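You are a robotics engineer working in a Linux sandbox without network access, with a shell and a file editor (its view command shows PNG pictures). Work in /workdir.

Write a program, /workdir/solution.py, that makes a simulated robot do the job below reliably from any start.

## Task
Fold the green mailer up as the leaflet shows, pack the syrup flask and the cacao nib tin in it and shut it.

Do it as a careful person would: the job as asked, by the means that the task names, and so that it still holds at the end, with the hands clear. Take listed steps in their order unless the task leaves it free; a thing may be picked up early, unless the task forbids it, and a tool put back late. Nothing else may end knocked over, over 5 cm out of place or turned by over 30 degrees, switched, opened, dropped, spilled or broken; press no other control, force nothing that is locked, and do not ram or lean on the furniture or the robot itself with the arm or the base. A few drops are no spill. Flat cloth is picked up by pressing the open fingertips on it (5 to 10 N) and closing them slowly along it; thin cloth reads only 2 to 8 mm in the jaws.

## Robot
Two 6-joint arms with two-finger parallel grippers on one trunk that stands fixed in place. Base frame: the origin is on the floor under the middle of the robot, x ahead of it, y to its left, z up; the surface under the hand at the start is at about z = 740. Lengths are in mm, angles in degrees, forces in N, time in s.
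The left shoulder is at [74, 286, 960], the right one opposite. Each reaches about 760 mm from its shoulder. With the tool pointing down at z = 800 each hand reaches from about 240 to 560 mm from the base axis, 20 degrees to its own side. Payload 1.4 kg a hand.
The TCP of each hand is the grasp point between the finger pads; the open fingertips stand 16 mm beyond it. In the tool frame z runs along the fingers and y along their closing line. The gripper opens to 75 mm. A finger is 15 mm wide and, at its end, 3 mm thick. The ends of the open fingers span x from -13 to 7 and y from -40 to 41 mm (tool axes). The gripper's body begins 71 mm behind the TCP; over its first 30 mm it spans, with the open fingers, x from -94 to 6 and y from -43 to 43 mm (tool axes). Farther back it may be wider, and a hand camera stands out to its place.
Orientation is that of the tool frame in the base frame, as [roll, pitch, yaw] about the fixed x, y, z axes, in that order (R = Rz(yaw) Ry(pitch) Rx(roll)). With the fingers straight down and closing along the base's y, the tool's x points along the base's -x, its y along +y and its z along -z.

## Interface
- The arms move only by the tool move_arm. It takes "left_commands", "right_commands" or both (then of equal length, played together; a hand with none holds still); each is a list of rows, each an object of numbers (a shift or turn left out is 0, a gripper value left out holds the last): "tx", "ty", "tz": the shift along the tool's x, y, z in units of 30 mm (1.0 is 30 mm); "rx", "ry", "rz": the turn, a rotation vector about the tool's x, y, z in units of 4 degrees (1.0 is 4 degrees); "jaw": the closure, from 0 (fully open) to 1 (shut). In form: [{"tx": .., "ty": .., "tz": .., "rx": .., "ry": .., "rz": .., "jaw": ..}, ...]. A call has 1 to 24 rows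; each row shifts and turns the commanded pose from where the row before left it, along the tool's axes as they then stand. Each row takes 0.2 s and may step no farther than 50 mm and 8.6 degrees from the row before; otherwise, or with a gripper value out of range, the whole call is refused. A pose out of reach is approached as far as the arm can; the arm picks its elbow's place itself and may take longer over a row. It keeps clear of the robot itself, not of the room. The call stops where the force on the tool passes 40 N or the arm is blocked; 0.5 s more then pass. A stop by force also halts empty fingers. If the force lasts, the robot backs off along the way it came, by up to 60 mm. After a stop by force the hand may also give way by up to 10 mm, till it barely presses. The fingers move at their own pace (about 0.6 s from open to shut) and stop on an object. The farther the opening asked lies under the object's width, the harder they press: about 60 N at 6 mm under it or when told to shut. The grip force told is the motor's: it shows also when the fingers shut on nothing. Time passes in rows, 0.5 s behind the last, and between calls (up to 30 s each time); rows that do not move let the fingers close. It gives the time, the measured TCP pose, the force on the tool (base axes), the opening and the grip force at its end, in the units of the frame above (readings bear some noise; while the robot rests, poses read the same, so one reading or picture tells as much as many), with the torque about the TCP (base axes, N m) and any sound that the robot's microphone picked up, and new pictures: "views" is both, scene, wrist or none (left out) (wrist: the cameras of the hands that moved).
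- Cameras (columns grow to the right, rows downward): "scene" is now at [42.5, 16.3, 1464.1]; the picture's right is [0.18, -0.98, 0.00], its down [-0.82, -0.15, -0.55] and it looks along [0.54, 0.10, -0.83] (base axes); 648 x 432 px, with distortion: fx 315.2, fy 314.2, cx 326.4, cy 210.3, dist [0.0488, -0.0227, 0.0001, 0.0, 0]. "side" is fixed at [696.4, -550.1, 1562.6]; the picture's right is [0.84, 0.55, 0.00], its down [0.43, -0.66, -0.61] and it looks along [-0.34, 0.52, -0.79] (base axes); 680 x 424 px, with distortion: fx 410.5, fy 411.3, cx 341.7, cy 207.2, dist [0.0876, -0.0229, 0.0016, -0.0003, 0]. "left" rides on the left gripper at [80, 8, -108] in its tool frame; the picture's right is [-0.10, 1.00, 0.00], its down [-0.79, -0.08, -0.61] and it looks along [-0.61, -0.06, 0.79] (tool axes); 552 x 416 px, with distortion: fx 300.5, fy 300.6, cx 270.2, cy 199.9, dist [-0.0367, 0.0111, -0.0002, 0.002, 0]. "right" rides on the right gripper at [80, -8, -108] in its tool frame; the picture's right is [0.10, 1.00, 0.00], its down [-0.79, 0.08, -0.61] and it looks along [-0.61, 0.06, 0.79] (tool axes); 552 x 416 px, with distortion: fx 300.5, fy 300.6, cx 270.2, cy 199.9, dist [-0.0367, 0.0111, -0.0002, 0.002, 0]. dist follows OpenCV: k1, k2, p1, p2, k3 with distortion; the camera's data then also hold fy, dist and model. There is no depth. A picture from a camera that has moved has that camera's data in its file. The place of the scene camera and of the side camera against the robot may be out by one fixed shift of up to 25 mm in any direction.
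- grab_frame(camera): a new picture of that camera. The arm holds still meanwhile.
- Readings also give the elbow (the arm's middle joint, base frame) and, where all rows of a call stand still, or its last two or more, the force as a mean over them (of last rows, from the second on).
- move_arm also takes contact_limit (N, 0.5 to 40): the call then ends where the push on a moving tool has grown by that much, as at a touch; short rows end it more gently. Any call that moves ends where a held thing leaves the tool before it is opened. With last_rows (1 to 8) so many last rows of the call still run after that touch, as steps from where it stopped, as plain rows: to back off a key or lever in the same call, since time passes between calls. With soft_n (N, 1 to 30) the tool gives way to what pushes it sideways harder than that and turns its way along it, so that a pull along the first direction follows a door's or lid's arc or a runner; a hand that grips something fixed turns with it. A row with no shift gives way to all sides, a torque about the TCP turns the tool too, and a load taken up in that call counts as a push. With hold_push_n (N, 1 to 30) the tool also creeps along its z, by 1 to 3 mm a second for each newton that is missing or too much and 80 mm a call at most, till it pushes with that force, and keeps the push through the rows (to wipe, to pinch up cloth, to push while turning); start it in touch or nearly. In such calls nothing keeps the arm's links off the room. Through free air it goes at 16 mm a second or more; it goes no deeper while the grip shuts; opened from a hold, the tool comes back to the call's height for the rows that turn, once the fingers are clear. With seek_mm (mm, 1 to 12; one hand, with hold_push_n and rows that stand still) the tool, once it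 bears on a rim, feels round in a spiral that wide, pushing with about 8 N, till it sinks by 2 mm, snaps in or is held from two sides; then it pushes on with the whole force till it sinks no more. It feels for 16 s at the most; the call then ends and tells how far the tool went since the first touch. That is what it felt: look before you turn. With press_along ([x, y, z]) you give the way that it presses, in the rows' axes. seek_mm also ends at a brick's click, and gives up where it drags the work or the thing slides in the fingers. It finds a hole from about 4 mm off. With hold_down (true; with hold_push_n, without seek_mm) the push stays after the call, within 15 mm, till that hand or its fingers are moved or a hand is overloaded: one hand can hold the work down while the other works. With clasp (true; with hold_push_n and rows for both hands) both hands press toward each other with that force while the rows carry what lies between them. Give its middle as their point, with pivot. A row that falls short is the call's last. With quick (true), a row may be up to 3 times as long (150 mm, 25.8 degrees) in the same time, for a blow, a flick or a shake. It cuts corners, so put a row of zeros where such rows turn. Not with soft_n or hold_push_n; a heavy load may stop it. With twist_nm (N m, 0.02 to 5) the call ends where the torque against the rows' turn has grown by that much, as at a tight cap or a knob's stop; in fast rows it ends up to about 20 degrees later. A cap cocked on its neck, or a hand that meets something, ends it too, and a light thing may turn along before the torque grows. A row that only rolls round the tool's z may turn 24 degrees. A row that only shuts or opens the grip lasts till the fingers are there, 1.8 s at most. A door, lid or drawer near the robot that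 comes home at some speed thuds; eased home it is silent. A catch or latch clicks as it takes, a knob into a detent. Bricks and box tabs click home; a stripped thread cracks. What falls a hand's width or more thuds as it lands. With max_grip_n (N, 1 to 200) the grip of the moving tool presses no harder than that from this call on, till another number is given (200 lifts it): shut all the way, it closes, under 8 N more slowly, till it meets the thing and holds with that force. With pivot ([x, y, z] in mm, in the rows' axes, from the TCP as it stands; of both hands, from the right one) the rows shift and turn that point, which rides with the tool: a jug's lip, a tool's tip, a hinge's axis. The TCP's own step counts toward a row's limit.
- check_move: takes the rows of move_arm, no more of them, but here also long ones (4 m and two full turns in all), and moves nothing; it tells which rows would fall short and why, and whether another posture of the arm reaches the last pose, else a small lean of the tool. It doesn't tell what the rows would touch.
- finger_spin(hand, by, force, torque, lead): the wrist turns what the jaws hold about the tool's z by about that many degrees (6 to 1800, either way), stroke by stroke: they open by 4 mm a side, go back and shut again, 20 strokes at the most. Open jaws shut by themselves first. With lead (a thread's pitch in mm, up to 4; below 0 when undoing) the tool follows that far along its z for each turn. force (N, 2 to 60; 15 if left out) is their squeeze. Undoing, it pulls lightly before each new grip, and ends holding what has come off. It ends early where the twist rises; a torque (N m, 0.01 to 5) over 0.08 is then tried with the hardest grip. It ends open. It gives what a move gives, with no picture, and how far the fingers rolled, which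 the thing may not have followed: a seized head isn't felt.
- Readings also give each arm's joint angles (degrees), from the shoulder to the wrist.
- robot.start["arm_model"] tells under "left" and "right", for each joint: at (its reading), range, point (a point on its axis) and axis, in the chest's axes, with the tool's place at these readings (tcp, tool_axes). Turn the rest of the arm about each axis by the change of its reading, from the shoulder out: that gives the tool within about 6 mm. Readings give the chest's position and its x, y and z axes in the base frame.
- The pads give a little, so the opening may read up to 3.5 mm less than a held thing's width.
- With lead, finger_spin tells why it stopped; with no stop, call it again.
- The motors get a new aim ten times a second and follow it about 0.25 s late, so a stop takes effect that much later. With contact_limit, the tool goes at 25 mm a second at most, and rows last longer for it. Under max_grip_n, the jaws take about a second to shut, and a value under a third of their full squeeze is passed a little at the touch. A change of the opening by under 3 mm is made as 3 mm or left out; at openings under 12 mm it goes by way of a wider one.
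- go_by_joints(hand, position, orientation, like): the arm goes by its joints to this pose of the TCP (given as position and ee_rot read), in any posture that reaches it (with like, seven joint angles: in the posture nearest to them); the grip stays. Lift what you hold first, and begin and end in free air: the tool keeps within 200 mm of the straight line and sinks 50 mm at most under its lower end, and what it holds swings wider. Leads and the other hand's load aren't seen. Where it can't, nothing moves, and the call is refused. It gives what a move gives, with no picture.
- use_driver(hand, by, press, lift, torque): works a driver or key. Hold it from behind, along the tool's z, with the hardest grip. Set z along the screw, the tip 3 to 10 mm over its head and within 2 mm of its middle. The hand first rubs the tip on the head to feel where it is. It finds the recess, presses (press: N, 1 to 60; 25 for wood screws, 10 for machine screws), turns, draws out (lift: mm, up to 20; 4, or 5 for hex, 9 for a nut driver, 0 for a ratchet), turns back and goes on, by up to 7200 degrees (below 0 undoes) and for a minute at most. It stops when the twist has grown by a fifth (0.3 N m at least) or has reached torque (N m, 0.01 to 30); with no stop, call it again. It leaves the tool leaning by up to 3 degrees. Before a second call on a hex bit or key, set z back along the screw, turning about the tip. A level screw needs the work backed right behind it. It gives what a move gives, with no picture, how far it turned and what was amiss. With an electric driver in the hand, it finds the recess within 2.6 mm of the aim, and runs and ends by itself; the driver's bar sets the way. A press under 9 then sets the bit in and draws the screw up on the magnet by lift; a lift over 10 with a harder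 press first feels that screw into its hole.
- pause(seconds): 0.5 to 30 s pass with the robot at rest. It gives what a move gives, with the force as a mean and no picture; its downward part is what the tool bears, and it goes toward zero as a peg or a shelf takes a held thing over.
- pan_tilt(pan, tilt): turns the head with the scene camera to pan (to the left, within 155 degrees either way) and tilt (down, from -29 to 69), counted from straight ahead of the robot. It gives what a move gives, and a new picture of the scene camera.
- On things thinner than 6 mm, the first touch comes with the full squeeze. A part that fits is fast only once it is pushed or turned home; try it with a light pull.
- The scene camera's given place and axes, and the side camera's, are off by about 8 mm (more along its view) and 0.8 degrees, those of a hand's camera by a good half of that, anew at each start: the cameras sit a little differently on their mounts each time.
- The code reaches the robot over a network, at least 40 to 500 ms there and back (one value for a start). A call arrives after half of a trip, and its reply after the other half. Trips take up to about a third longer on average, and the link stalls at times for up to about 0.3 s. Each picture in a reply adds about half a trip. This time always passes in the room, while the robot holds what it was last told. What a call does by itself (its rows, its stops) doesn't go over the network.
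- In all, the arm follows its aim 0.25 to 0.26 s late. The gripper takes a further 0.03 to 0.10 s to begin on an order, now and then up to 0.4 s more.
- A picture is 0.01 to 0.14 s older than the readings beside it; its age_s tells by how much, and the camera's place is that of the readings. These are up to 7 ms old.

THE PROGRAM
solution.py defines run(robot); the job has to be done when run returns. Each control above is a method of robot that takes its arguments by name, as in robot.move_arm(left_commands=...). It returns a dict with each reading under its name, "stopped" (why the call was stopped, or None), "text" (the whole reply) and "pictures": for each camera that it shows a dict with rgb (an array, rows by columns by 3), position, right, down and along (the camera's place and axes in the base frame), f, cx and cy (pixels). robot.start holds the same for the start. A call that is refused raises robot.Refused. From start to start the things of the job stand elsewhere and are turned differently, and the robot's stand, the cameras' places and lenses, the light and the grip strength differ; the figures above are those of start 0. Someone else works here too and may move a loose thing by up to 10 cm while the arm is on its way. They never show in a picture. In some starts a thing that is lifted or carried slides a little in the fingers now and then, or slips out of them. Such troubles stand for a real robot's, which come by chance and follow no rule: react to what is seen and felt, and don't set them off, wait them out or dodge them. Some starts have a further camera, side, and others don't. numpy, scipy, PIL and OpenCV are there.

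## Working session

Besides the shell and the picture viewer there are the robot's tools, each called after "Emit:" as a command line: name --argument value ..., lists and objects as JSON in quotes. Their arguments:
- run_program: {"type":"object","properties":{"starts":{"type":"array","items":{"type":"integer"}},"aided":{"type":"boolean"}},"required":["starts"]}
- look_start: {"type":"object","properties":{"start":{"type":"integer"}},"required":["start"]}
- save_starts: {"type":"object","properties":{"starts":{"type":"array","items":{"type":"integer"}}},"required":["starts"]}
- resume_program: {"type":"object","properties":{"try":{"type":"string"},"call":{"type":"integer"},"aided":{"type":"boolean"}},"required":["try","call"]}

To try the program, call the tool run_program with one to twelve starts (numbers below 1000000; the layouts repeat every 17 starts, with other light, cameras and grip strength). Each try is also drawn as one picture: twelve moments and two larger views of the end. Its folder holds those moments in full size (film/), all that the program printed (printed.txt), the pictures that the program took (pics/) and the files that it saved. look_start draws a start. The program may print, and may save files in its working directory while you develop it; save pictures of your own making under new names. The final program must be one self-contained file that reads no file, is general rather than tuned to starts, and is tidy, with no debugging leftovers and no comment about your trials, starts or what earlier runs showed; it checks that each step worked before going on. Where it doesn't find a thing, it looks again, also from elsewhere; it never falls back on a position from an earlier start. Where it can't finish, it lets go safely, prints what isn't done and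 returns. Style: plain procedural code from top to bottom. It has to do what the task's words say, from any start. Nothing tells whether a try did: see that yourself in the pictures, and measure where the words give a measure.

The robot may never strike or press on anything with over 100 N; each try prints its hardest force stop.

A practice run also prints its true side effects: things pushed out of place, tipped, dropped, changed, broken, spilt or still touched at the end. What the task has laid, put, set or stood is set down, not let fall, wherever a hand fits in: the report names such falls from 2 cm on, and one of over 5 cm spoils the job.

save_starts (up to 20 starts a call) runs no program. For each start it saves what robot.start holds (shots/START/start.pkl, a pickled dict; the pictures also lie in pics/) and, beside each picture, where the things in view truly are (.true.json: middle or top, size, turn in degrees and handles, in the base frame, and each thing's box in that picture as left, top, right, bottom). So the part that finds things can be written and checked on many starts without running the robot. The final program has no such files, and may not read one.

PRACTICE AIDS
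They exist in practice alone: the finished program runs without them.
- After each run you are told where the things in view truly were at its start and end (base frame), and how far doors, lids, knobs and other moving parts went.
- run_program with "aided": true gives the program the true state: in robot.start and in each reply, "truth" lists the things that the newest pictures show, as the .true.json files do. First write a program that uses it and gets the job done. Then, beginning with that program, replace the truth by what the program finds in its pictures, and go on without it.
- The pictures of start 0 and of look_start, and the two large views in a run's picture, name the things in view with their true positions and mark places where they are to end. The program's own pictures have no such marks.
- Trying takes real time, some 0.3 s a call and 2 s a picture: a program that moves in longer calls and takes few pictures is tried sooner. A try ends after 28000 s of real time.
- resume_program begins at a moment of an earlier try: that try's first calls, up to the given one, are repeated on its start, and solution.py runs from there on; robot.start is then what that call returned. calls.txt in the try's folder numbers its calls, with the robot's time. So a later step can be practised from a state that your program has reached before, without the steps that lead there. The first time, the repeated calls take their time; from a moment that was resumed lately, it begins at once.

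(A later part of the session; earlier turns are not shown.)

```bash
cd /workdir && ls && wc -l arms.py cams.py mailer.py eyes.py job.py && cat arms.py
```

```text
__pycache__
arms.py
bak
cal.pkl
cam.py
cams.py
crop.py
d1.txt
d2.txt
dry.py
drydir
eyes.py
harness.py
job.py
job0.py
job_built.py
mailer.py
mk.py
model.py
mont.py
obs.py
old
ot.py
pics
runs
shots
smoke.py
solution.py
st.sh
start0
t.py
truth.py
v
vt.py
  325 arms.py
  147 cams.py
   66 mailer.py
  175 eyes.py
  879 job.py
 1592 total
import re
from collections import namedtuple

import cv2
import numpy as np
from scipy.optimize import least_squares, minimize
from scipy.spatial.transform import Rotation

HANDS = ('left', 'right')
TABLE = 740.0
CARD = 2.8
S = {}


class Setback(Exception):
    """A step did not go as meant."""


# ---------------------------------------------------------------- geometry

def vec(*a):
    return np.array(a, float)


def norm(v):
    return float(np.linalg.norm(v))


def unit(v):
    return np.asarray(v, float) / norm(v)


def rv(v):
    return cv2.Rodrigues(np.radians(np.asarray(v, float)))[0]


def rlog(R):
    return Rotation.from_matrix(R).as_rotvec(degrees=True)


def rot(axis, angle):
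    a = np.radians(np.asarray(angle, float))
    i, j = (axis + 1) % 3, (axis + 2) % 3
    R = np.zeros(a.shape + (3, 3))
    R[..., axis, axis] = 1
    R[..., i, i] = R[..., j, j] = np.cos(a)
    R[..., j, i] = np.sin(a)
    R[..., i, j] = -np.sin(a)
    return R


def frame(z, x):
    z = unit(z)
    x = unit(np.asarray(x, float) - z * (z @ x))
    return np.column_stack([x, np.cross(z, x), z])


def compose(a, b):
    return a[0] + a[1] @ b[0], a[1] @ b[1]


def invert(a):
    return -a[1].T @ a[0], a[1].T


def blend(a, b, f):
    return a[0] + (b[0] - a[0]) * f, a[1] @ rv(rlog(a[1].T @ b[1]) * f)


# ---------------------------------------------------------------- arms

DOWN = frame([0, 0, -1], vec(-1, 0, 0))
TIP = vec(44, 0, 182.3)
LIMITS = np.array([[-148, 173], [-88, 118], [2, 175], [-88, 88], [2, 178], [-118, 118]], float)
STIFFNESS = vec(80, 80, 80, 10, 10, 10)
# place and turn of a working point of the hand, the force and moment (N, N mm) that it exerts there,
# and that point from the fingertips
Spot = namedtuple('Spot', 'p R push point')
# joint offsets, sag per N m, shift of the arm's foot, shift and turn of its camera
ARM_MEAN = vec(0, 0, 0, 0, 0, 0, 0, .05, .3, .7, .5, 0, 0, 0, 0, 0, 0, 0, 0, 0, 0)
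ARM_SPREAD = vec(1, 1, 2, 3, 3, 3, .01, .15, .3, .8, .8, .01, 7, 4, 3, 5, 5, 5, .4, .4, .4)


def side(hand):
    return 1 if hand == 'left' else -1


def other(hand):
    return 'right' if hand == 'left' else 'left'


def spot(pose, push=(0, 0, 0), point=(0, 0, 0), twist=(0, 0, 0)):
    return Spot(vec(*pose[0]), pose[1], vec(*push, *twist), vec(*point))


def chain(hand, q):
    """Fingertip poses, joint places and joint axes for rows of joint angles."""
    s = side(hand)
    q = np.atleast_2d(q)
    links = [[60, 300 * s, 960], [20, 0, 0], [0, 0, 264], [-60, 0, 245], [0, 0, -74], [0, 0, 0]]
    signs = vec(-s, 1, 1, 1, s, s)
    angles = (q - [0, 0, 0, 180, 90, 0]) * signs
    p, R, places, axes = np.zeros((len(q), 3)), np.tile(np.eye(3), (len(q), 1, 1)), [], []
    for k, axis in enumerate((2, 1, 1, 1, 0, 2)):
        p = p + R @ vec(*links[k])
        R = R @ rot(axis, angles[:, k])
        places.append(p)
        axes.append(R[:, :, axis] * signs[k])
    R = R @ DOWN
    return p + R @ TIP, R, np.stack(places, 1), np.stack(axes, 1)


def ik(hand, pose):
    """Joint angles for a fingertip pose, and their margin to the limits."""
    s = side(hand)
    w = pose[0] - pose[1] @ TIP - [60, s * 300, 960]
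    heading = np.degrees(np.arctan2(w[1], w[0]))
    M = rot(2, -heading) @ pose[1] @ DOWN.T
    pitch = np.arctan2(M[0, 2], M[2, 2])
    swing = np.degrees(np.arcsin(np.clip(-M[1, 2], -1, 1)))
    roll = np.degrees(np.arctan2(M[1, 0], M[1, 1]))
    r, z = np.hypot(w[0], w[1]) - 20 + 74 * np.sin(pitch), w[2] + 74 * np.cos(pitch)
    fore, d = np.hypot(60, 245), np.hypot(r, z)
    bend = np.arccos(np.clip((d * d - 264 ** 2 - fore ** 2) / (528 * fore), -1, 1))
    upper = np.degrees(np.arctan2(r, z) - np.arctan2(fore * np.sin(bend), 264 + fore * np.cos(bend)))
    elbow = np.degrees(bend + np.arctan2(60, 245))
    q = vec(-s * heading, upper, elbow, np.degrees(pitch) + 180 - upper - elbow, 90 + s * swing, s * roll)
    return q, min((q - LIMITS[:, 0]).min(), (LIMITS[:, 1] - q).min(), (264 + fore - d) / 2)


def true_poses(hand, q, x):
    """Where the fingertips really are at the joint readings q, given the arm's errors x."""
    _, R, O, A = chain(hand, q)
    load = np.zeros((len(O), 6))
    masses = [(1.2, (O[:, 1] + O[:, 2]) / 2, 2), (1.0, (O[:, 2] + O[:, 3]) / 2, 3),
              (.45, .3 * O[:, 3] + .7 * O[:, 4], 4), (1.1, O[:, 4] + R @ vec(5, 0, 55), 6)]
    for mass, place, k in masses:
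        load[:, :k] += (np.cross(place[:, None] - O, [0, 0, -.00981 * mass]) * A).sum(-1)[:, :k]
    p, R, _, _ = chain(hand, q + x[:6] + x[6:12] * load)
    return p + x[12:15], R


def corrected(hand, pose, bend=0):
    """The true pose at a pose as read; bend is a further turn of the joints."""
    q = ik(hand, pose)[0]
    p0, R0, _, _ = chain(hand, q)
    p, R = true_poses(hand, q + bend, S['arm'][hand])
    return pose[0] + p[0] - p0[0], R[0] @ R0[0].T @ pose[1]


def commanded(hand, goal):
    """What to command so that the soft arm gets to a spot and pushes there as the spot says."""
    pose = goal.p - goal.R @ goal.point, goal.R
    guess = pose[0], rv(rlog(pose[1]))
    for _ in range(4):
        p, R = corrected(hand, guess)
        guess = guess[0] + pose[0] - p, guess[1] @ rv(rlog(R.T @ pose[1]))
    q = ik(hand, guess)[0]
    p0, R0, O, A = chain(hand, q)
    torque = ((np.cross(goal.p - O[0], goal.push[:3]) + goal.push[3:]) * A[0]).sum(1) / 1000
    p, R, _, _ = chain(hand, q + torque * (np.degrees(1 / STIFFNESS) + S['arm'][hand][6:12]))
    return guess[0] + p[0] - p0[0], R[0] @ R0[0].T @ guess[1]


def reading(hand, reply=None):
    reply = reply or S['reply']
    R = Rotation.from_euler('xyz', reply[hand + '_ee_rot'], degrees=True).as_matrix()
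    return vec(*reply[hand + '_position']) + 16 * R[:, 2], R


def tip(hand):
    """The true pose of the fingertips, with what the load bends beyond the motors."""
    pose = reading(hand)
    torque = STIFFNESS * np.radians(ik(hand, pose)[0] - ik(hand, S['command'][hand])[0])
    return corrected(hand, pose, torque * S['arm'][hand][6:12])


def here(hand):
    """The spot where the hand's working point is."""
    p, R = tip(hand)
    point = S['aim'][hand].point
    return Spot(p + R @ point, R, np.zeros(6), point)


def opening(hand):
    return S['reply'][hand + '_opening']


def rest_at_reading(hand):
    S['command'][hand], S['adrift'][hand] = reading(hand), True
    S['aim'][hand] = here(hand)


def reseat(hand):
    """Rows only add to the last command; where that is in doubt, give it anew as a whole pose, in free air."""
    (p, R), (q, Q) = S['command'][hand], reading(hand)
    if S['adrift'][hand] or norm(p - q) > 7 or norm(rlog(R.T @ Q)) > 2:
        try:
            S['reply'] = S['robot'].go_by_joints(
                hand=hand, position=(p - 16 * R[:, 2]).tolist(), like=list(S['reply'][hand + '_joint angles']),
                orientation=Rotation.from_matrix(R).as_euler('xyz', degrees=True).tolist())
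            S['adrift'][hand] = False
        except S['robot'].Refused:
            rest_at_reading(hand)


def begin(robot):
    S.update(robot=robot, reply=robot.start, command={}, adrift={}, moved=(), clicks=0)
    S['arm'] = {h: ARM_MEAN.copy() for h in HANDS}
    S['aim'] = {h: Spot(None, None, None, np.zeros(3)) for h in HANDS}
    for h in HANDS:
        rest_at_reading(h)


def between(a, b, f):
    return Spot(*blend(a, b, f), a.push + (b.push - a.push) * f, a.point + (b.point - a.point) * f)


def row_between(a, b):
    (p, R), (q, Q) = a, b
    step = np.r_[R.T @ (q - 16 * Q[:, 2] - p + 16 * R[:, 2]) / 30, rlog(R.T @ Q) / 4]
    return dict(zip(('tx', 'ty', 'tz', 'rx', 'ry', 'rz'), step.tolist()))


def play(spots, jaws, options):
    """One call of the arms: a row for each spot."""
    poses = {h: [S['command'][h]] + [commanded(h, goal) for goal in path] for h, path in spots.items()}
    rows = {h + '_commands': [dict(row_between(a, b), **jaw) for a, b, jaw in zip(way, way[1:], jaws[h])]
            for h, way in poses.items()}
    try:
        S['reply'] = reply = S['robot'].move_arm(**rows, **options)
    except S['robot'].Refused as refusal:
        raise Setback(str(refusal))
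    S['moved'] = list(spots)
    S['clicks'] += str(reply.get('heard')).count('click')
    short = re.search(r'(left|right) hand out of reach.*?row (\d+).*?short by ([\d.]+) mm', reply['text'])
    if reply['stopped']:
        for h in HANDS:
            rest_at_reading(h)
        raise Setback(reply['stopped'])
    for h, way in poses.items():
        k = int(short[2]) if short else len(spots[h])
        S['command'][h], S['aim'][h] = way[k], spots[h][k - 1]
        if short and h == short[1]:
            share = min(1, float(short[3]) / (norm(way[k][0] - way[k - 1][0]) + .1))
            S['command'][h], S['adrift'][h] = blend(way[k], way[k - 1], share), True
    if short and (k < len(spots[h]) - 1 or float(short[3]) > 8):
        raise Setback('a place is out of reach')


def move(paths, step=35.0, gap=None, gradual=False, rest=0, **options):
    """Take one hand or both through lists of spots, in step, and set the fingers' gap on the way."""
    paths = {h: [S['aim'][h]] + (path if isinstance(path, list) else [path]) for h, path in paths.items()}
    spots = {h: [] for h in paths}
    for k in range(1, max(map(len, paths.values()))):
        legs, n = {h: (path + path[-1:] * k)[k - 1:k + 1] for h, path in paths.items()}, 1
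        for h, (a, b) in legs.items():
            c, d = commanded(h, a), commanded(h, b)
            n = max(n, norm(b.p - a.p) / step, norm(d[0] - c[0]) / max(step, 15), norm(rlog(c[1].T @ d[1])) / 7)
        for h, (a, b) in legs.items():
            spots[h] += [between(a, b, f) for f in np.linspace(0, 1, int(np.ceil(n)) + 1)[1:]]
    count, jaws = max(map(len, spots.values())), {}
    for h, path in spots.items():
        path += path[-1:] * rest
        shares = np.minimum(1, np.arange(1, len(path) + 1) / (count if gradual else 1))
        jaws[h] = [{} if gap is None else {'jaw': float(np.clip(1 - (gap * f + opening(h) * (1 - f)) / 75, 0, 1))}
                   for f in shares]
    for k in range(0, count + rest, 24):
        play(*({h: rows[k:k + 24] for h, rows in table.items()} for table in (spots, jaws)), options)


def go(hand, *path, **options):
    move({hand: list(path)}, **options)


def go_both(path_of, **options):
    move({h: path_of(h) for h in HANDS}, **options)


def shifted(goal, by):
    return goal._replace(p=goal.p + by)


def slack(goal):
    return goal._replace(push=np.zeros(6))


def lag(hand, goal, mask=(1, 1, 1)):
    """What the hand lacks of a spot along those of the mailer's axes that the mask names."""
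    return S['box'][1] @ (S['box'][1].T @ (goal.p - here(hand).p) * mask)


def make_up(hands, tolerance=3, tries=3, mask=(1, 1, 1)):
    """Shift the commands by what the hands still lack of their aims; gives the shifts."""
    goals, bias = {h: S['aim'][h] for h in hands}, {h: np.zeros(3) for h in hands}
    for _ in range(tries):
        lags = {h: lag(h, goals[h], mask) for h in hands}
        if max(map(norm, lags.values())) < tolerance:
            break
        if max(map(norm, lags.values())) > 30:
            raise Setback('something is in the way')
        bias = {h: bias[h] + lags[h] for h in hands}
        move({h: shifted(goals[h], bias[h]) for h in hands})
    return bias


def near(hand, *path, tolerance=3, tries=3, mask=(1, 1, 1), **options):
    """Go along a path and make up for the lag at its end; gives the shift that this took."""
    go(hand, *path, **options)
    return make_up([hand], tolerance, tries, mask)[hand]


def track(hand, *path, **options):
    """Go leg by leg, shifting the command by the lag of the legs before."""
    bias = np.zeros(3)
    for goal in path:
        go(hand, shifted(goal, bias), **options)
        bias = np.clip(bias + .8 * lag(hand, goal), -30, 30)


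def swing(hand, goal):
    """A way to a spot along which the joints turn evenly."""
    a, b = (ik(hand, (g.p - g.R @ g.point, g.R))[0] for g in (S['aim'][hand], goal))
    legs = int(abs(a - b).max() / 25) + 1
    return [spot(pose) for pose in zip(*chain(hand, np.linspace(a, b, legs + 1))[:2])][1:-1] + [goal]
```

```bash
cd /workdir && cat job.py
```

```text
# ---------------------------------------------------------------- looking

# how far ahead the folding needs the table; a blank that lies farther out shows more of it to be free
ROOM = 612


def parking(hand, wide=False):
    """Where a hand hides nothing of the mailer, or with wide nothing of the table."""
    return spot((vec(230, 500 * side(hand), 950) if wide else vec(290, 340 * side(hand), 935), DOWN))


def parked(hand, wide=False):
    return norm(S['aim'][hand].p - parking(hand, wide).p) < 1


def park(*hands, wide=False):
    away = [h for h in hands if not parked(h, wide)]
    if away:
        move({h: parking(h, wide) for h in away})
    for h in hands:
        reseat(h)


def scene_view():
    view = view_of(S['robot'].grab_frame(camera='scene')['pictures']['scene'], S['eye'])
    return view._replace(known=view.known * S['plain'])


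def wrist_view(hand):
    picture = S['robot'].grab_frame(camera=hand)['pictures'][hand]
    return view_of(picture, compose(tip(hand), mount(hand, S['arm'][hand])))


def set_place(place):
    S['place'], S['box'] = vec(*place), box_frame(place)


def survey(*free, scan=()):
    """Find the mailer anew, with the angles of the named creases."""
    for _ in range(2):
        view = scene_view()
        if S['packed']:
            cv2.fillConvexPoly(view.known, np.int32(block(view, vec(130, 76, 46), S['place'])), 0)
        fits = [fit_mailer(view, S['place'], S['folds'], free, scan)]
        if fits[0][2] > .05:
            guess = search_mailer(view, S['place'], S['folds'], range(-40, 41, 8))
            fits.append(fit_mailer(view, guess, S['folds'], free, scan))
        place, folds, amiss = min(fits, key=lambda fit: fit[2])
        if amiss < .2:
            set_place(place)
            S['folds'] = folds
            return folds
    raise Setback('the mailer is not seen as expected')


def find_blank():
    """Turn the head till the flat blank is in view; gives the picture and the blank's rough place."""
    for pan, tilt in ((0, 62), (25, 62), (-25, 62), (0, 45)):
        picture = S['robot'].pan_tilt(pan=pan, tilt=tilt)['pictures']['scene']
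        view = view_of(picture, camera_pose(picture))
        guess = search_mailer(view, vec(370, 0, -90), {}, range(-180, 180, 8))
        place, _, amiss = fit_mailer(view, search_mailer(view, guess, {}, range(-6, 7, 3)), {})
        if amiss < .15 and drawn(view, place, {}, (0, 0, *view.green.shape[::-1])).sum() > 3000:
            return picture, place
    raise Setback('the mailer is not found')


def measure_arms():
    """Learn the errors of both arms and of the cameras from views of the flat blank."""
    park(*HANDS, wide=True)
    picture, guess = find_blank()
    blank, views, tips = box_frame(guess), {h: [] for h in HANDS}, {h: [] for h in HANDS}
    set_place((np.clip(guess[0], 350, 385), guess[1] / 3, -90))
    for h in HANDS:
        s = side(h)
        for x, y, z, turn, gap in ((110, 0, 95, (-80, 42, 0), 75), (90, -10, 90, (-40, 25, 0), 0),
                                   (40, -10, 110, (0, 10, 0), 75), (130, -10, 70, (0, 35, 12), 0),
                                   (10, -20, 80, (45, 25, 0), 0), (50, 30, 80, (90, 20, 10), 0),
                                   (0, 20, 100, (90, 15, 25), 0), (90, 0, 70, (100, 0, 0), 0)):
            go(h, at((-s * x, y, z), ori(h, *turn)), gap=gap, rest=1, views='wrist')
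            tips[h] += fingertips(h, S['reply'])
            fit = fit_flat(S['reply']['pictures'][h], compose(invert(blank), compose(tip(h), mount(h, S['arm'][h]))))
            if fit:
                views[h].append(dict(fit, q=ik(h, reading(h))[0]))
        park(h, wide=True)
    last, place = find_blank()
    if min(len(v) for v in views.values()) < 5 or norm(place - guess) > 3:
        return False
    calibrate(views, tips, S['robot'].start['pictures'], guess, vec(20, 20, 2))
    set_place(S['place'])
    S['aim'] = {h: spot(corrected(h, S['command'][h])) for h in HANDS}
    fit = fit_flat(last, compose(invert(blank), camera_pose(last)), 2)
    if not fit:
        return False
    S['eye'] = compose(S['box'], fit['pose'])
    view = view_of(last, S['eye'])
    own = cv2.dilate(drawn(view, S['place'], {}, (0, 0, *view.green.shape[::-1])), np.ones((9, 9), np.uint8))
    S['plain'] = np.float32(cv2.dilate(np.uint8((view.green > .4) & (own < .1)), np.ones((5, 5), np.uint8)) == 0)
    S['limit'] = max(ROOM, (OUTLINE @ S['box'][1][0, :2]).max() + S['place'][0] + 8)
    return True


def locate(name):
    """An item's place on the table: from the head, else from the hands."""
    park(*HANDS, wide=True)
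    place = find_item(scene_view(), name)
    for h in HANDS:
        for x, y in ((280, 480), (420, 450), (400, 270), (280, 250)):
            if place is None:
                go(h, spot((vec(x, y * side(h), 950), DOWN)))
                place = find_item(wrist_view(h), name)
                park(h, wide=True)
    if place is None:
        raise Setback('the ' + name + ' is not found')
    return place


# ---------------------------------------------------------------- making room

def from_shoulder(hand, p):
    return vec(p[0] - 60, p[1] - 300 * side(hand))


def stretched(hand, p, push=(0, 0, 0)):
    """Fingers down on a point, leaning toward their shoulder as far as the reach needs."""
    way = from_shoulder(hand, p)
    lean = np.clip((norm(way) - 380) / 4.5, 0, 45)
    return spot((p, rot(2, np.degrees(np.arctan2(way[1], way[0])) - 90) @ ori(hand, 70, 15, lean)), push)


def drag(ways, pull):
    """Press shut fingers on a thing and slide it over the table along lists of points."""
    move({h: swing(h, stretched(h, way[0] + [0, 0, 100])) for h, way in ways.items()}, gap=0)
    move({h: stretched(h, way[0] + [0, 0, 15]) for h, way in ways.items()})
    move({h: [stretched(h, way[0]), stretched(h, way[0], (0, 0, -7))] for h, way in ways.items()}, step=10)
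    if all(abs(here(h).p[2] - way[0][2]) < 9 for h, way in ways.items()):
        move({h: [stretched(h, p, vec(0, 0, -7) + pull * (q - o) / (norm(q - o) + 1))
                  for p, o, q in zip(way, way[:1] + way, way[1:] + way[-1:])] for h, way in ways.items()}, step=18)
        make_up(ways, 7, 2, (1, 1, 0))
    move({h: [stretched(h, here(h).p + [0, 0, z]) for z in (4, 110)] for h in ways})


def hand_for(place):
    return 'left' if place[1] > S['place'][1] else 'right'


def slide_item(name, place):
    """Slide an item to its hand's side of the table, clear of the mailer and within easy reach."""
    hand = hand_for(place)
    start = vec(*place[:2], TABLE + ITEMS[name][2])
    goal = vec(np.clip(place[0], 330, 440), side(hand) * np.clip(side(hand) * place[1], 425, 500), start[2])
    while abs(local((goal, DOWN))[0][0]) < 325 and abs(goal[1]) < 560:
        goal[1] += 10 * side(hand)
    drag({hand: list(np.linspace(start, goal, 4))}, 2.5)


def clear_item(name):
    for _ in range(4):
        place = locate(name)
        if abs(place[1]) > (390 if place[0] < 480 else 315) and norm(from_shoulder(hand_for(place), place)) < 450:
            return True
        slide_item(name, place)


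def straighten(goal, leeway):
    """Slide the mailer by its side walls, which still lie flat, to a place before the robot."""
    for _ in range(4):
        park(*HANDS)
        survey()
        if (abs(S['place'] - goal) < leeway).all():
            return True
        frames = [box_frame(p) for p in np.linspace(S['place'], goal, 4)]
        drag({h: [p + R @ vec(-side(h) * 150, 0, CARD) for p, R in frames] for h in HANDS}, 3.4)


# ---------------------------------------------------------------- front and back wall

FOLD_X, FOLD_YAW = 380, -44


def pad(hand, lean, roll=0, yaw=0):
    """A finger's flat side toward the mailer's middle, the hand leaning out to its own side."""
    s = side(hand)
    return rot(2, s * yaw) @ rot(1, -s * lean) @ rot(0, roll) @ ori(hand)


def finger(R, way, gap, x=0):
    """The tip of the finger that lies toward a direction."""
    return x, np.sign(R[:, 1] @ vec(*way)) * gap / 2, 0


def tilted(point, y, yaw, angle):
    """The mailer's pose when it is tipped back about its line y, whose middle is at a point."""
    R = rot(2, yaw) @ rot(0, -angle)
    return vec(*point) - R @ vec(0, y, 0), R


def pinches(hand, goal, **options):
    go(hand, goal, gap=0, rest=3, max_grip_n=200, **options)
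    return .8 < opening(hand) < 5


def pinch(hand, goal, **options):
    if not pinches(hand, goal, **options):
        raise Setback('the ' + hand + ' hand missed the card')


def scoop(hand):
    """Get a fingertip under the flat side wall: lift its edge by friction, which leaves it ajar, then slide in."""
    s = -side(hand)

    def edge(lean, x, z, inward=0, up=0):
        R = pad(hand, lean, 5, 10)
        return at((s * x, -5, z), R, (-s * inward, 0, up), finger(R, (s, 0, -.5), 40, 5))

    go(hand, edge(12, 245, 110), edge(12, 244, 20), gap=40)
    go(hand, edge(12, 243, -2, 0, -2.5), step=5)
    z = local(here(hand))[0][2]
    go(hand, edge(12, 236, z, 2, -2.5), edge(12, 236, z, 3.5, -2.5), edge(12, 236, z, 3), edge(12, 235, z + 16, 3, 1),
       step=4)
    go(hand, edge(12, 235, z + 16), edge(12, 250, z + 18), edge(30, 246, z + 10), edge(30, 244, z + 1, 0, -2.5),
       step=12)
    go(hand, edge(30, 236, z + 1, 3.5, -2.5), edge(55, 235, z + 2, 3.5, -2), edge(55, 221, z + 2, 2.5, -1), step=5)
    if abs(local(here(hand))[0][0]) > 228:
        raise Setback('the ' + hand + ' finger did not get under the side wall')
    go(hand, edge(55, 215, z + 2, 2.5, -1))


def lift_blank():
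    """The right hand takes the blank by a side wall and stands it up, and the left takes its front wall."""
    def weight(z, push=0):
        return at((0, 0, z), ori('left', 90, 25), (0, 0, -push))

    def lining(share):
        return panel('right lining', {'right wall': 9 - 4 * share, 'right top': 9 - 9 * share,
                                      'right lining': 9 - 9 * share})

    go('left', weight(110), weight(40), gap=66)
    go('left', weight(8), weight(5, 14), step=20)
    scoop('right')
    edge = compose(S['box'], compose(lining(0), (vec(206, 10, CARD / 2), rot(2, -30) @ ori('right', 0, 90))))
    go('right', spot(edge, point=finger(edge[1], (0, 0, -1), 40)), step=10)
    pinch('right', spot(edge), step=7)
    grip = compose(invert(compose(S['box'], lining(0))), tip('right'))
    start, yaw = compose(S['box'], (vec(0, 297.3, 0), DOWN))[0], S['place'][2]
    poses = [tilted(start + (vec(545, 0, TABLE) - start) * f, 297.3, yaw + (-100 - yaw) * f, angle)
             for angle, f in ((8, 0), (16, 0), (24, .2), (32, .5), (40, .8), (48, 1))]
    sagged = compose(poses[-1], (vec(0, 0, -9), np.eye(3)))
    go('left', weight(8), weight(150), wall_spot(sagged, -100, 10), gap=75)
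    S['box'] = poses[-1]  # dev
    go('right', *[spot(compose(compose(pose, lining(min(1, .3 * k))), grip)) for k, pose in enumerate(poses, 1)],
       step=25)
    for depth in (17, 12, 7, 2):
        go('left', wall_spot(sagged, depth, 10), step=20, gap=75)
        if pinches('left', wall_spot(poses[-1], depth, 10), step=3):
            break
    else:
        raise Setback('the left hand missed the front wall')
    held = S['aim']['right']
    go('right', held, gap=40, rest=2)
    go('right', shifted(held, -70 * held.R[:, 2]), spot((vec(280, -380, 940), DOWN)))


def wall_spot(pose, depth, lean):
    """Where the left hand pinches the front wall, with its tips so far past the wall's crease."""
    return spot(compose(pose, (vec(-35, depth - 56.5, CARD / 2), rot(0, 90) @ ori('left', 90, lean))))


def about(held, line, push, moment):
    """The same grip, pressing a crease (a point of it and its direction) on the table and bending it."""
    return spot((line[0], held.R), (0, 0, -push), held.R.T @ (line[0] - held.p), -moment * line[1])


def fold_back_wall():
    """With the lid on the table, the base is tipped over it, well past upright as the card springs back."""
    def hang(angle, push=0, moment=0, x=FOLD_X, y=0, z=0, yaw=FOLD_YAW):
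        pose = tilted((x, y, TABLE + z), 56.5, yaw, angle)
        S['box'] = pose; S['folds'] = {'back': angle - np.degrees(np.arcsin(z / 241))}  # dev
        return about(wall_spot(pose, 10, 10), (pose[0] + pose[1] @ [-35, 56.5, 0], pose[1][:, 0]), push, moment)

    go('left', hang(55, 1, 100, 370, 8, 150, -96), hang(62, 1, 150, 375, 0, 100, -70), hang(70, 2, 200, z=55),
       step=25)
    go('left', hang(80, 3, 300, z=20), hang(90, 9, 380), hang(136, 12, 570), step=15)
    go('left', hang(90, 7, 240), hang(56, 1), step=15)
    go('left', hang(56), gap=10, rest=1)


def fold_front_wall():
    """The hand takes the front wall short of its crease, lays the base down and bends the wall over it."""
    def bend(point, yaw, tilt, angle, push, moment):
        pose = tilted(point, -56.5, yaw, tilt)
        S['box'] = pose; S['folds'] = {'back': 55, 'front': angle - tilt}  # dev
        held = wall_spot(compose(pose, panel('front', {'front': angle - tilt})), -32, 25)
        return about(held, (point + pose[1] @ [-35, 0, CARD / 2], pose[1][:, 0]), push, moment)

    def crease(tilt):
        p, R = tilted((FOLD_X, 0, TABLE), 56.5, FOLD_YAW, tilt)
        return p - 56.5 * R[:, 1]

    held = wall_spot(tilted((FOLD_X, 0, TABLE), 56.5, FOLD_YAW, 56), -32, 25)
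    go('left', held, step=15)
    pinch('left', held)
    low = vec(FOLD_X - 12, 0, TABLE)
    go('left', bend(crease(35) + [6, 0, 0], FOLD_YAW, 35, 66, 1, 130),
       bend((crease(12) + low) / 2 + [6, 0, 12], FOLD_YAW, 12, 76, 2, 260), bend(low, FOLD_YAW, 0, 85, 6, 360),
       step=20)
    go('left', bend(low, FOLD_YAW, 0, 136, 9, 570), step=15)
    go('left', bend(low, FOLD_YAW, 0, 90, 4, 240), bend(low, FOLD_YAW, 0, 80, 2, 170),
       bend(vec(319, 0, TABLE), -90, 0, 80, 2, 170), step=20)
    held = slack(S['aim']['left'])
    go('left', held, gap=75, rest=2)
    go('left', shifted(held, [0, 0, 70]))


def raise_end_walls():
    if not straighten((min(360, S['limit'] - 303), 0, -85), (14, 25, 5)):
        return False
    lift_blank()
    fold_back_wall()
    fold_front_wall()
    set_place((368, 5, -90))
    S['folds'] = {'front': 71, 'back': 56}
    park(*HANDS)
    folds = survey('front', 'back')
    return folds['front'] > 52 and folds['back'] > 42


# ---------------------------------------------------------------- ears and side walls

ENDS = {'back': 1, 'front': -1}


def holder(hand, z, push=0):
    """Two fingertips on the base, near the hand's own side."""
    x, out, back = (46, 18, 12) if hand == 'left' else (38, 12, 18)
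    s, R = side(hand), ori(hand, 0, out, back)
    return at((-s * (x + z * out / 150), -3 - z * back / 110, z), R, (0, 0, -push), finger(R, (-s, 0, -.5), 30))


def hold(hand):
    go(hand, holder(hand, 150), holder(hand, 40), gap=30)
    go(hand, holder(hand, 8), holder(hand, 3, 18), step=15)
    if local(here(hand))[0][2] > 16:
        raise Setback('the ' + hand + ' hand did not get down to the base')


def unhold(hand):
    go(hand, holder(hand, 8), holder(hand, 150))
< truncated lines 351-533 >
... rolled wall's top, which clicks its tabs home."""
    def on_top(z, down=0):
        return rail(hand, 66, z, down, y=-3, yaw=-86)

    go(hand, clear_of_wall(hand), on_top(100), gap=0)
    go(hand, on_top(78), on_top(72, 24), step=8, rest=1)
    go(hand, on_top(76), on_top(100), clear_of_wall(hand))


def roll_wall(hand):
    """Roll a side wall over and lock it, till both its tabs have clicked."""
    clicks, stays = S['clicks'], False
    for _ in range(3):
        if stays:
            go(hand, astride(hand, 110), astride(hand, 13), gap=36)
            go(hand, astride(hand, 13), gap=0, max_grip_n=200, rest=4)
        else:
            go(hand, wrapping(hand, 55, 250, 110, gap=20), wrapping(hand, 66, 235, 32, gap=20), gap=20)
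            wrap(hand)
        sink_tabs(hand)
        stays = rolled(hand)
        if stays:
            seat_wall(hand)
            if S['clicks'] >= clicks + 2:
                break
    return stays


def close_right_wall():
    survey(*ENDS, 'left front ear', 'left back ear', *wall_names('right'))
    if S['folds']['right wall'] > 80:
        seat_wall('right')
        park('right')
        return rolled('right')
    low = [end for end in ENDS if S['folds'][end] < 62]
    if low:
        hold('right')
    go('left', rail('left', 120, 125, yaw=-60))
    if low:
        for end in low:
            draw_wall(end)
        unhold('right')
        go('right', wrapping('right', 20, 130, 175), wrapping('right', 45, 215, 165))
        survey(scan=ENDS)
    stand_end_walls()
    done = roll_wall('right')
    go('left', rail('left', 72, 62, 6, 2), rail('left', 56, 64, 4, 2), step=6)
    go('left', rail('left', 60, 100), rail('left', 150, 130, yaw=-40))
    park(*HANDS)
    return done


def close_left_wall():
    survey(*ENDS, 'left front ear', 'left back ear', scan=wall_names('left'))
    if S['folds']['left wall'] > 80:
        seat_wall('left')
        park('left')
        return rolled('left')
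    go('right', astride('right', 120), astride('right', 36), gap=44)
    go('right', astride('right', 36), gap=0, max_grip_n=200, rest=3)
    go('right', astride('right', 36, 12))
    for _ in range(3):
        if S['folds']['left wall'] > 28:
            break
        raise_door('left', (60, 64, 60, 2.5), (85, 60, 58, 2.5))
        go('left', *(on_door('left', *k) for k in ((60, 66, 58, 1), (40, 76, 60, 0), (35, 175, 60, 0))), step=20)
        survey(scan=['left wall'])
    done = S['folds']['left wall'] > 28 and roll_wall('left')
    go('right', astride('right', 36), gap=44, rest=2)
    go('right', astride('right', 125))
    park(*HANDS)
    if done:
        S['folds'].update(dict.fromkeys([*ENDS, *wall_names('left')], 90))
    return done


# ---------------------------------------------------------------- packing

def in_mailer(name):
    """Whether an item's colour shows inside the mailer."""
    view = scene_view()
    inside = np.zeros(view.green.shape, np.uint8)
    cv2.fillConvexPoly(inside, np.int32(block(view, vec(165, 105, 50), S['place'])), 1)
    seen = cv2.findNonZero(cv2.morphologyEx(item_mask(view, name) & inside, cv2.MORPH_OPEN, np.ones((2, 2), np.uint8)))
    return seen is not None and len(seen) > .1 * cv2.contourArea(block(view, ITEMS[name], S['place']))


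def pick(name):
    """Take an item across its width; gives the hand."""
    place = locate(name)
    hand = hand_for(place)
    if norm(from_shoulder(hand, place)) > 460 or abs(local(box_frame(place))[0][0]) < 230:
        slide_item(name, place)
        place = locate(name)

    def over(z):
        p = vec(*place[:2], TABLE + z)
        turns = [rot(2, place[2] + k) @ ori(hand, 90, 15) for k in (0, 180)]
        return spot((p, min(turns, key=lambda R: abs(ik(hand, (vec(*p[:2], TABLE), R))[0][5] + 20))))

    go(hand, *swing(hand, over(110)), over(55), gap=75)
    seen = find_item(wrist_view(hand), name)
    if seen is None or norm(seen[:2] - place[:2]) > 22 or abs((seen[2] - place[2] + 90) % 180 - 90) > 10:
        raise Setback('the ' + name + ' is not where it was')
    place[:2] += .65 * (seen[:2] - place[:2])
    near(hand, over(35), over(8), step=15, tolerance=2, mask=(1, 1, 0))
    if here(hand).p[2] > TABLE + 17:
        raise Setback('the fingers did not get down beside the ' + name)
    go(hand, S['aim'][hand], gap=0, max_grip_n=25, rest=5)
    if not 46 < opening(hand) < 57:
        raise Setback('the ' + name + ' is not in the fingers')
    return hand


def pack(name):
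    survey()
    if name in S['packed'] and in_mailer(name):
        return True
    hand = pick(name)
    origin, height = S['aim'][hand], here(hand).p[2] - TABLE
    floor = CARD + sum(ITEMS[below][2] for below in S['packed'] if below != name)

    def inside(z, down=0, x=0):
        return at((-side(hand) * x, 5 - z * .14, height + floor + z + 3), ori(hand, 90, 15, 8), (0, 0, -down))

    S['packed'] = list(dict.fromkeys(S['packed'] + [name]))
    try:
        go(hand, shifted(origin, [0, 0, 45]))
        go(hand, *swing(hand, inside(45 - floor, 0, 210)))
        survey()
        go(hand, inside(96 - floor, 0, 180), inside(96 - floor))
        bias = near(hand, inside(15), tolerance=3, step=20, mask=(1, 1, 0))
        go(hand, shifted(inside(-1, 2), bias), step=8)
        if lag(hand, inside(0))[2] < -20 or opening(hand) < 40:
            raise Setback('the ' + name + ' did not get down into the mailer')
    except Setback:
        if opening(hand) > 40:
            go(hand, shifted(S['aim'][hand], [0, 0, TABLE + 115 - S['aim'][hand].p[2]]))
            go(hand, *swing(hand, shifted(origin, [0, 0, 100])), shifted(origin, [0, 0, 25]))
            go(hand, origin, step=8)
        raise
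    go(hand, slack(S['aim'][hand]), gap=60, rest=3)
    go(hand, inside(100 - floor), inside(130 - floor, 0, 215))
    park(hand)
    return in_mailer(name)


# ---------------------------------------------------------------- the lid

WINGS = 'left wing', 'right wing'


def crease_wings():
    """Both hands pinch the wings and bend them forward, in turn far past square."""
    def on_wing(hand, angle, out=0):
        grip = vec(-side(hand) * (118 + out), 183.6 + out * .7, CARD / 2), rot(0, -90) @ ori(hand, 90, 52)
        S['folds'][hand + ' wing'] = angle  # dev
        return at(*compose(panel(hand + ' wing', {'back': 90, hand + ' wing': angle}), grip))

    angles = {h: S['folds'][h + ' wing'] for h in HANDS}
    go_both(lambda h: swing(h, on_wing(h, angles[h], 54)), gap=50)
    go_both(lambda h: on_wing(h, angles[h]), step=20)
    go_both(lambda h: on_wing(h, angles[h]), gap=0, max_grip_n=200, rest=2)
    if not all(.8 < opening(h) < 5 for h in HANDS):
        raise Setback('a wing is not in the fingers')
    set_place((385, 0, -90))
    for turns in (((25, 25), (50, 45), (82, 45), (116, 45)), ((85, 52), (60, 60), (60, 88), (60, 116)),
                  ((60, 88), (60, 60))):
        go_both(lambda h: [on_wing(h, pair[HANDS.index(h)]) for pair in turns], step=15)
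    go_both(lambda h: on_wing(h, 60), gap=30, rest=1)
    go_both(lambda h: on_wing(h, 60, 44))
    S['folds'].update(dict.fromkeys(WINGS, 60))


def squeeze_wings():
    """Astride the lid, the fingers press both wings flat against it, from where they spring back to square."""
    def astride_lid(hand, x, front, gap, inward=0):
        s = -side(hand)
        p, R = compose(panel('lid', {'back': 90}), (vec(s * x, 187.6, front), rot(0, -90) @ ori(hand, 90, 65)))
        return at(p, R, (-s * inward, 0, 0), finger(R, (0, -1, 0), gap))

    def path(*stops):
        return lambda h: [astride_lid(h, *stop) for stop in stops]

    go_both(lambda h: swing(h, astride_lid(h, 170, 70, 54)) + [astride_lid(h, 150, 38, 54)], gap=54)
    go_both(path((112, 38, 54)), step=15)
    S['folds'].update(dict.fromkeys(WINGS, 100))  # dev
    go_both(path((96, 41, 54, 2), (74, 42, 54, 4)), step=8)
    S['folds'].update(dict.fromkeys(WINGS, 172))  # dev
    go_both(path((54, 33, 40, 3), (45, 21, 24, 1.5), (41, 5, 6)), step=5, gap=0, gradual=True, max_grip_n=200, rest=2)
    S['folds'].update(dict.fromkeys(WINGS, 93))
    go_both(path((48, 25, 28), (80, 42, 54)), step=10, gap=54, gradual=True)
    go_both(path((170, 40, 54)))


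def fold_wings():
    folds = survey(scan=WINGS)
    if min(folds[name] for name in WINGS) < 50:
        crease_wings()
        folds = survey(scan=WINGS)
    for _ in range(2):
        if 50 <= min(folds[name] for name in WINGS) < 88:
            squeeze_wings()
            folds = survey(scan=WINGS)
    park(*HANDS)
    return min(folds[name] for name in WINGS) > 85


def crease_tuck():
    """The hand pinches the tuck flap and bends it forward, tipping the mailer back to have room for the turn."""
    def on_tuck(tilt, angle, out=0, back=0, down=0, moment=0):
        folds, tip_back = {'back': 90, 'lid': tilt / 10, 'tuck': angle}, rot(0, -tilt)
        grip = vec(40 + out / 2, 269.3 + out, CARD / 2), rot(0, -90) @ ori('right', 90, 28)
        pose = compose((vec(0, 58, 0) - tip_back @ [0, 58, 0], tip_back), compose(panel('tuck', folds), grip))
        S['folds'].update(folds)  # dev
        return at(*pose, (0, back, -down), twist=(moment, 0, 0))

    angle = np.clip(survey(scan=['tuck'])['tuck'], 0, 60)
    go('right', *swing('right', on_tuck(0, angle, 55)), gap=50)
    go('right', on_tuck(0, angle), step=20)
    pinch('right', on_tuck(0, angle))
    go('right', on_tuck(12, max(20, angle), 0, .2, 5, 90), on_tuck(25, 60, 0, -.6, 4.5, 200),
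       on_tuck(35, 95, 0, -.6, 4.5, 290), on_tuck(42, 119, 0, -1, 4.5, 350), step=15)
    go('right', on_tuck(32, 95, 0, -1, 3, 200), on_tuck(15, 72, 0, -.3, 3, 80), on_tuck(0, 58, 0, 0, 2), step=15)
    go('right', on_tuck(0, 58), gap=40, rest=1)
    go('right', on_tuck(0, 58, 45), shifted(on_tuck(0, 58, 45), 130 * S['box'][1][:, 0]))
    S['folds'].update(tuck=60, lid=0)
    return survey(scan=['tuck'])['tuck'] > 48


def tuck_in():
    """One finger bends the tuck flap under, the other bears on the lid; so held, the flap is led in behind the
    front wall."""
    def on_flap(lid, tuck, turn, gap, back=0, down=0, lean=55, r=42):
        folds, R = {'back': 90, 'lid': lid, 'tuck': tuck}, rot(0, turn) @ ori('right', 90, lean)
        S['folds'].update(folds)  # dev
        return at(on('tuck', folds, (-3, 235.3 + r, 0)), R, (0, back, -down), finger(R, (0, -1, 0), gap, 5))

    over, axes = shifted(on_flap(0, 60, -20, 68, r=50), [0, 0, 14]), S['box'][1]
    go('right', on_flap(2, 57, 10, 68)._replace(p=over.p + axes @ [45, -20, 35]), shifted(over, axes @ [10, 0, 15]),
       over, gap=68)
    go('right', on_flap(1, 62, -22, 68, -.3, .8, r=50), on_flap(7, 88, -24, 68, .4, 2.4, r=44), step=8)
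    near('right', on_flap(7, 113, -26, 68, .8, 3.8), step=8, mask=(0, 0, 1), tolerance=2.5)
    near('right', on_flap(8, 115, -26, 46, 0, 3), step=8, gap=46, gradual=True, rest=1, mask=(0, 0, 1), tolerance=2.5)
    track('right', *(on_flap(lid, 116, lid - 35, 46, -1.2, 3, 55 - lid / 4) for lid in (20, 32, 44, 54, 63)), step=10)
    p, R = local(tip('right'))
    rear = p + R @ finger(R, (0, 1, 0), 46, 5)

    def on_lid(gap, turn, y, z, down):
        Q = rot(0, turn) @ ori('right', 90, 42)
        return at((rear[0], rear[1] + y, z), Q, (0, -.8, -down), finger(Q, (0, 1, 0), gap, 5))

    S['folds'].update(lid=70, tuck=103)  # dev
    go('right', on_lid(53, 14, -1, rear[2] - 3, 4.5), step=6, gap=53, gradual=True)
    go('right', on_lid(66, -8, -3, rear[2] - 8, 4.5), step=6, gap=66, gradual=True)
    S['folds'].update(lid=83, tuck=96)


def lid_from_side():
    """The angles of the lid and its flap; from above, a lid that is ajar looks shut."""
    go('left', *swing('left', at((-190, 10, 130), ori('left', 90, 45))), gap=75)
    S['folds'] = fit_mailer(wrist_view('left'), S['place'], S['folds'], scan=['lid', 'tuck'])[1]
    park('left')
    return S['folds']['lid'], S['folds']['tuck']


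def shut_lid():
    def on_lid(z, down=0):
        R = rot(0, -12) @ ori('right', 90, 42)
        return at((-3, -22, z), R, (0, -.8, -down), finger(R, (0, 1, 0), 66, 5))

    if S['folds']['lid'] > 20:
        survey()
        lid_from_side()
    else:
        survey('tuck')
    if S['folds']['lid'] < 62:
        tuck_in()
    else:
        go('right', *swing('right', on_lid(150)), on_lid(110), gap=66)
    go('right', on_lid(79, 5), on_lid(69, 12), step=8)
    S['folds'].update(lid=90, tuck=90)
    down = local(here('right'))[0][2] < 79
    go('right', on_lid(76), on_lid(150))
    park('right')
    survey()
    lid, tuck = lid_from_side()
    return down and lid > 84 and tuck > 78


# ---------------------------------------------------------------- the job

def withdraw():
    """Open the fingers, draw the hands back along them and take them out of the way, the last one moved first."""
    for h in sorted(HANDS, key=lambda hand: hand not in S['moved']) * 3:
        try:
            held = spot(tip(h))
            if held.p[2] < 900 or abs(held.p[1]) < 300:
                go(h, held, gap=min(75, opening(h) + 20), max_grip_n=200, rest=2)
                go(h, shifted(held, vec(0, 0, 15) - 60 * held.R[:, 2] * [.5, 1, 1]), step=20)
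                go(h, shifted(S['aim'][h], [0, 0, max(0, 905 - S['aim'][h].p[2])]))
            if not parked(h):
                go(h, *swing(h, parking(h)))
            reseat(h)
        except Setback:
            continue


def attempt(step, *arguments):
    """Try a step till its own check says that it is done."""
    for _ in range(4):
        try:
            if step(*arguments):
                return True
        except Setback as setback:
            S['why'] = str(setback)
            withdraw()
    return False


STEPS = [('finding the mailer', measure_arms),
         ('making room round the flask', clear_item, 'syrup flask'),
         ('making room round the tin', clear_item, 'cacao nib tin'),
         ('raising the front and back wall', raise_end_walls),
         ('setting the mailer straight', straighten, (368, 0, -90), (14, 20, 4)),
         ('folding the left ears in', fold_ears, 'left'),
         ('folding the right ears in', fold_ears, 'right'),
         ('creasing the right wall', crease_right_wall),
         ('rolling the right wall over', close_right_wall),
         ('rolling the left wall over', close_left_wall),
         ('packing the flask', pack, 'syrup flask'),
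         ('packing the tin', pack, 'cacao nib tin'),
         ('folding the wings', fold_wings),
         ('folding the tuck flap', crease_tuck),
         ('shutting the lid', shut_lid)]


def run(robot):
    begin(robot)
    S.update(folds={}, packed=[], upright=87, why='')
    S['mount'] = {h: compose(invert(reading(h)), camera_pose(robot.start['pictures'][h])) for h in HANDS}
    for k, (_, step, *arguments) in enumerate(STEPS):
        if not attempt(step, *arguments):
            withdraw()
            print('Not done:', ', '.join(what for what, *_ in STEPS[k:]) + '.', S['why'])
            return
    print('The mailer is folded, packed and shut.')
```

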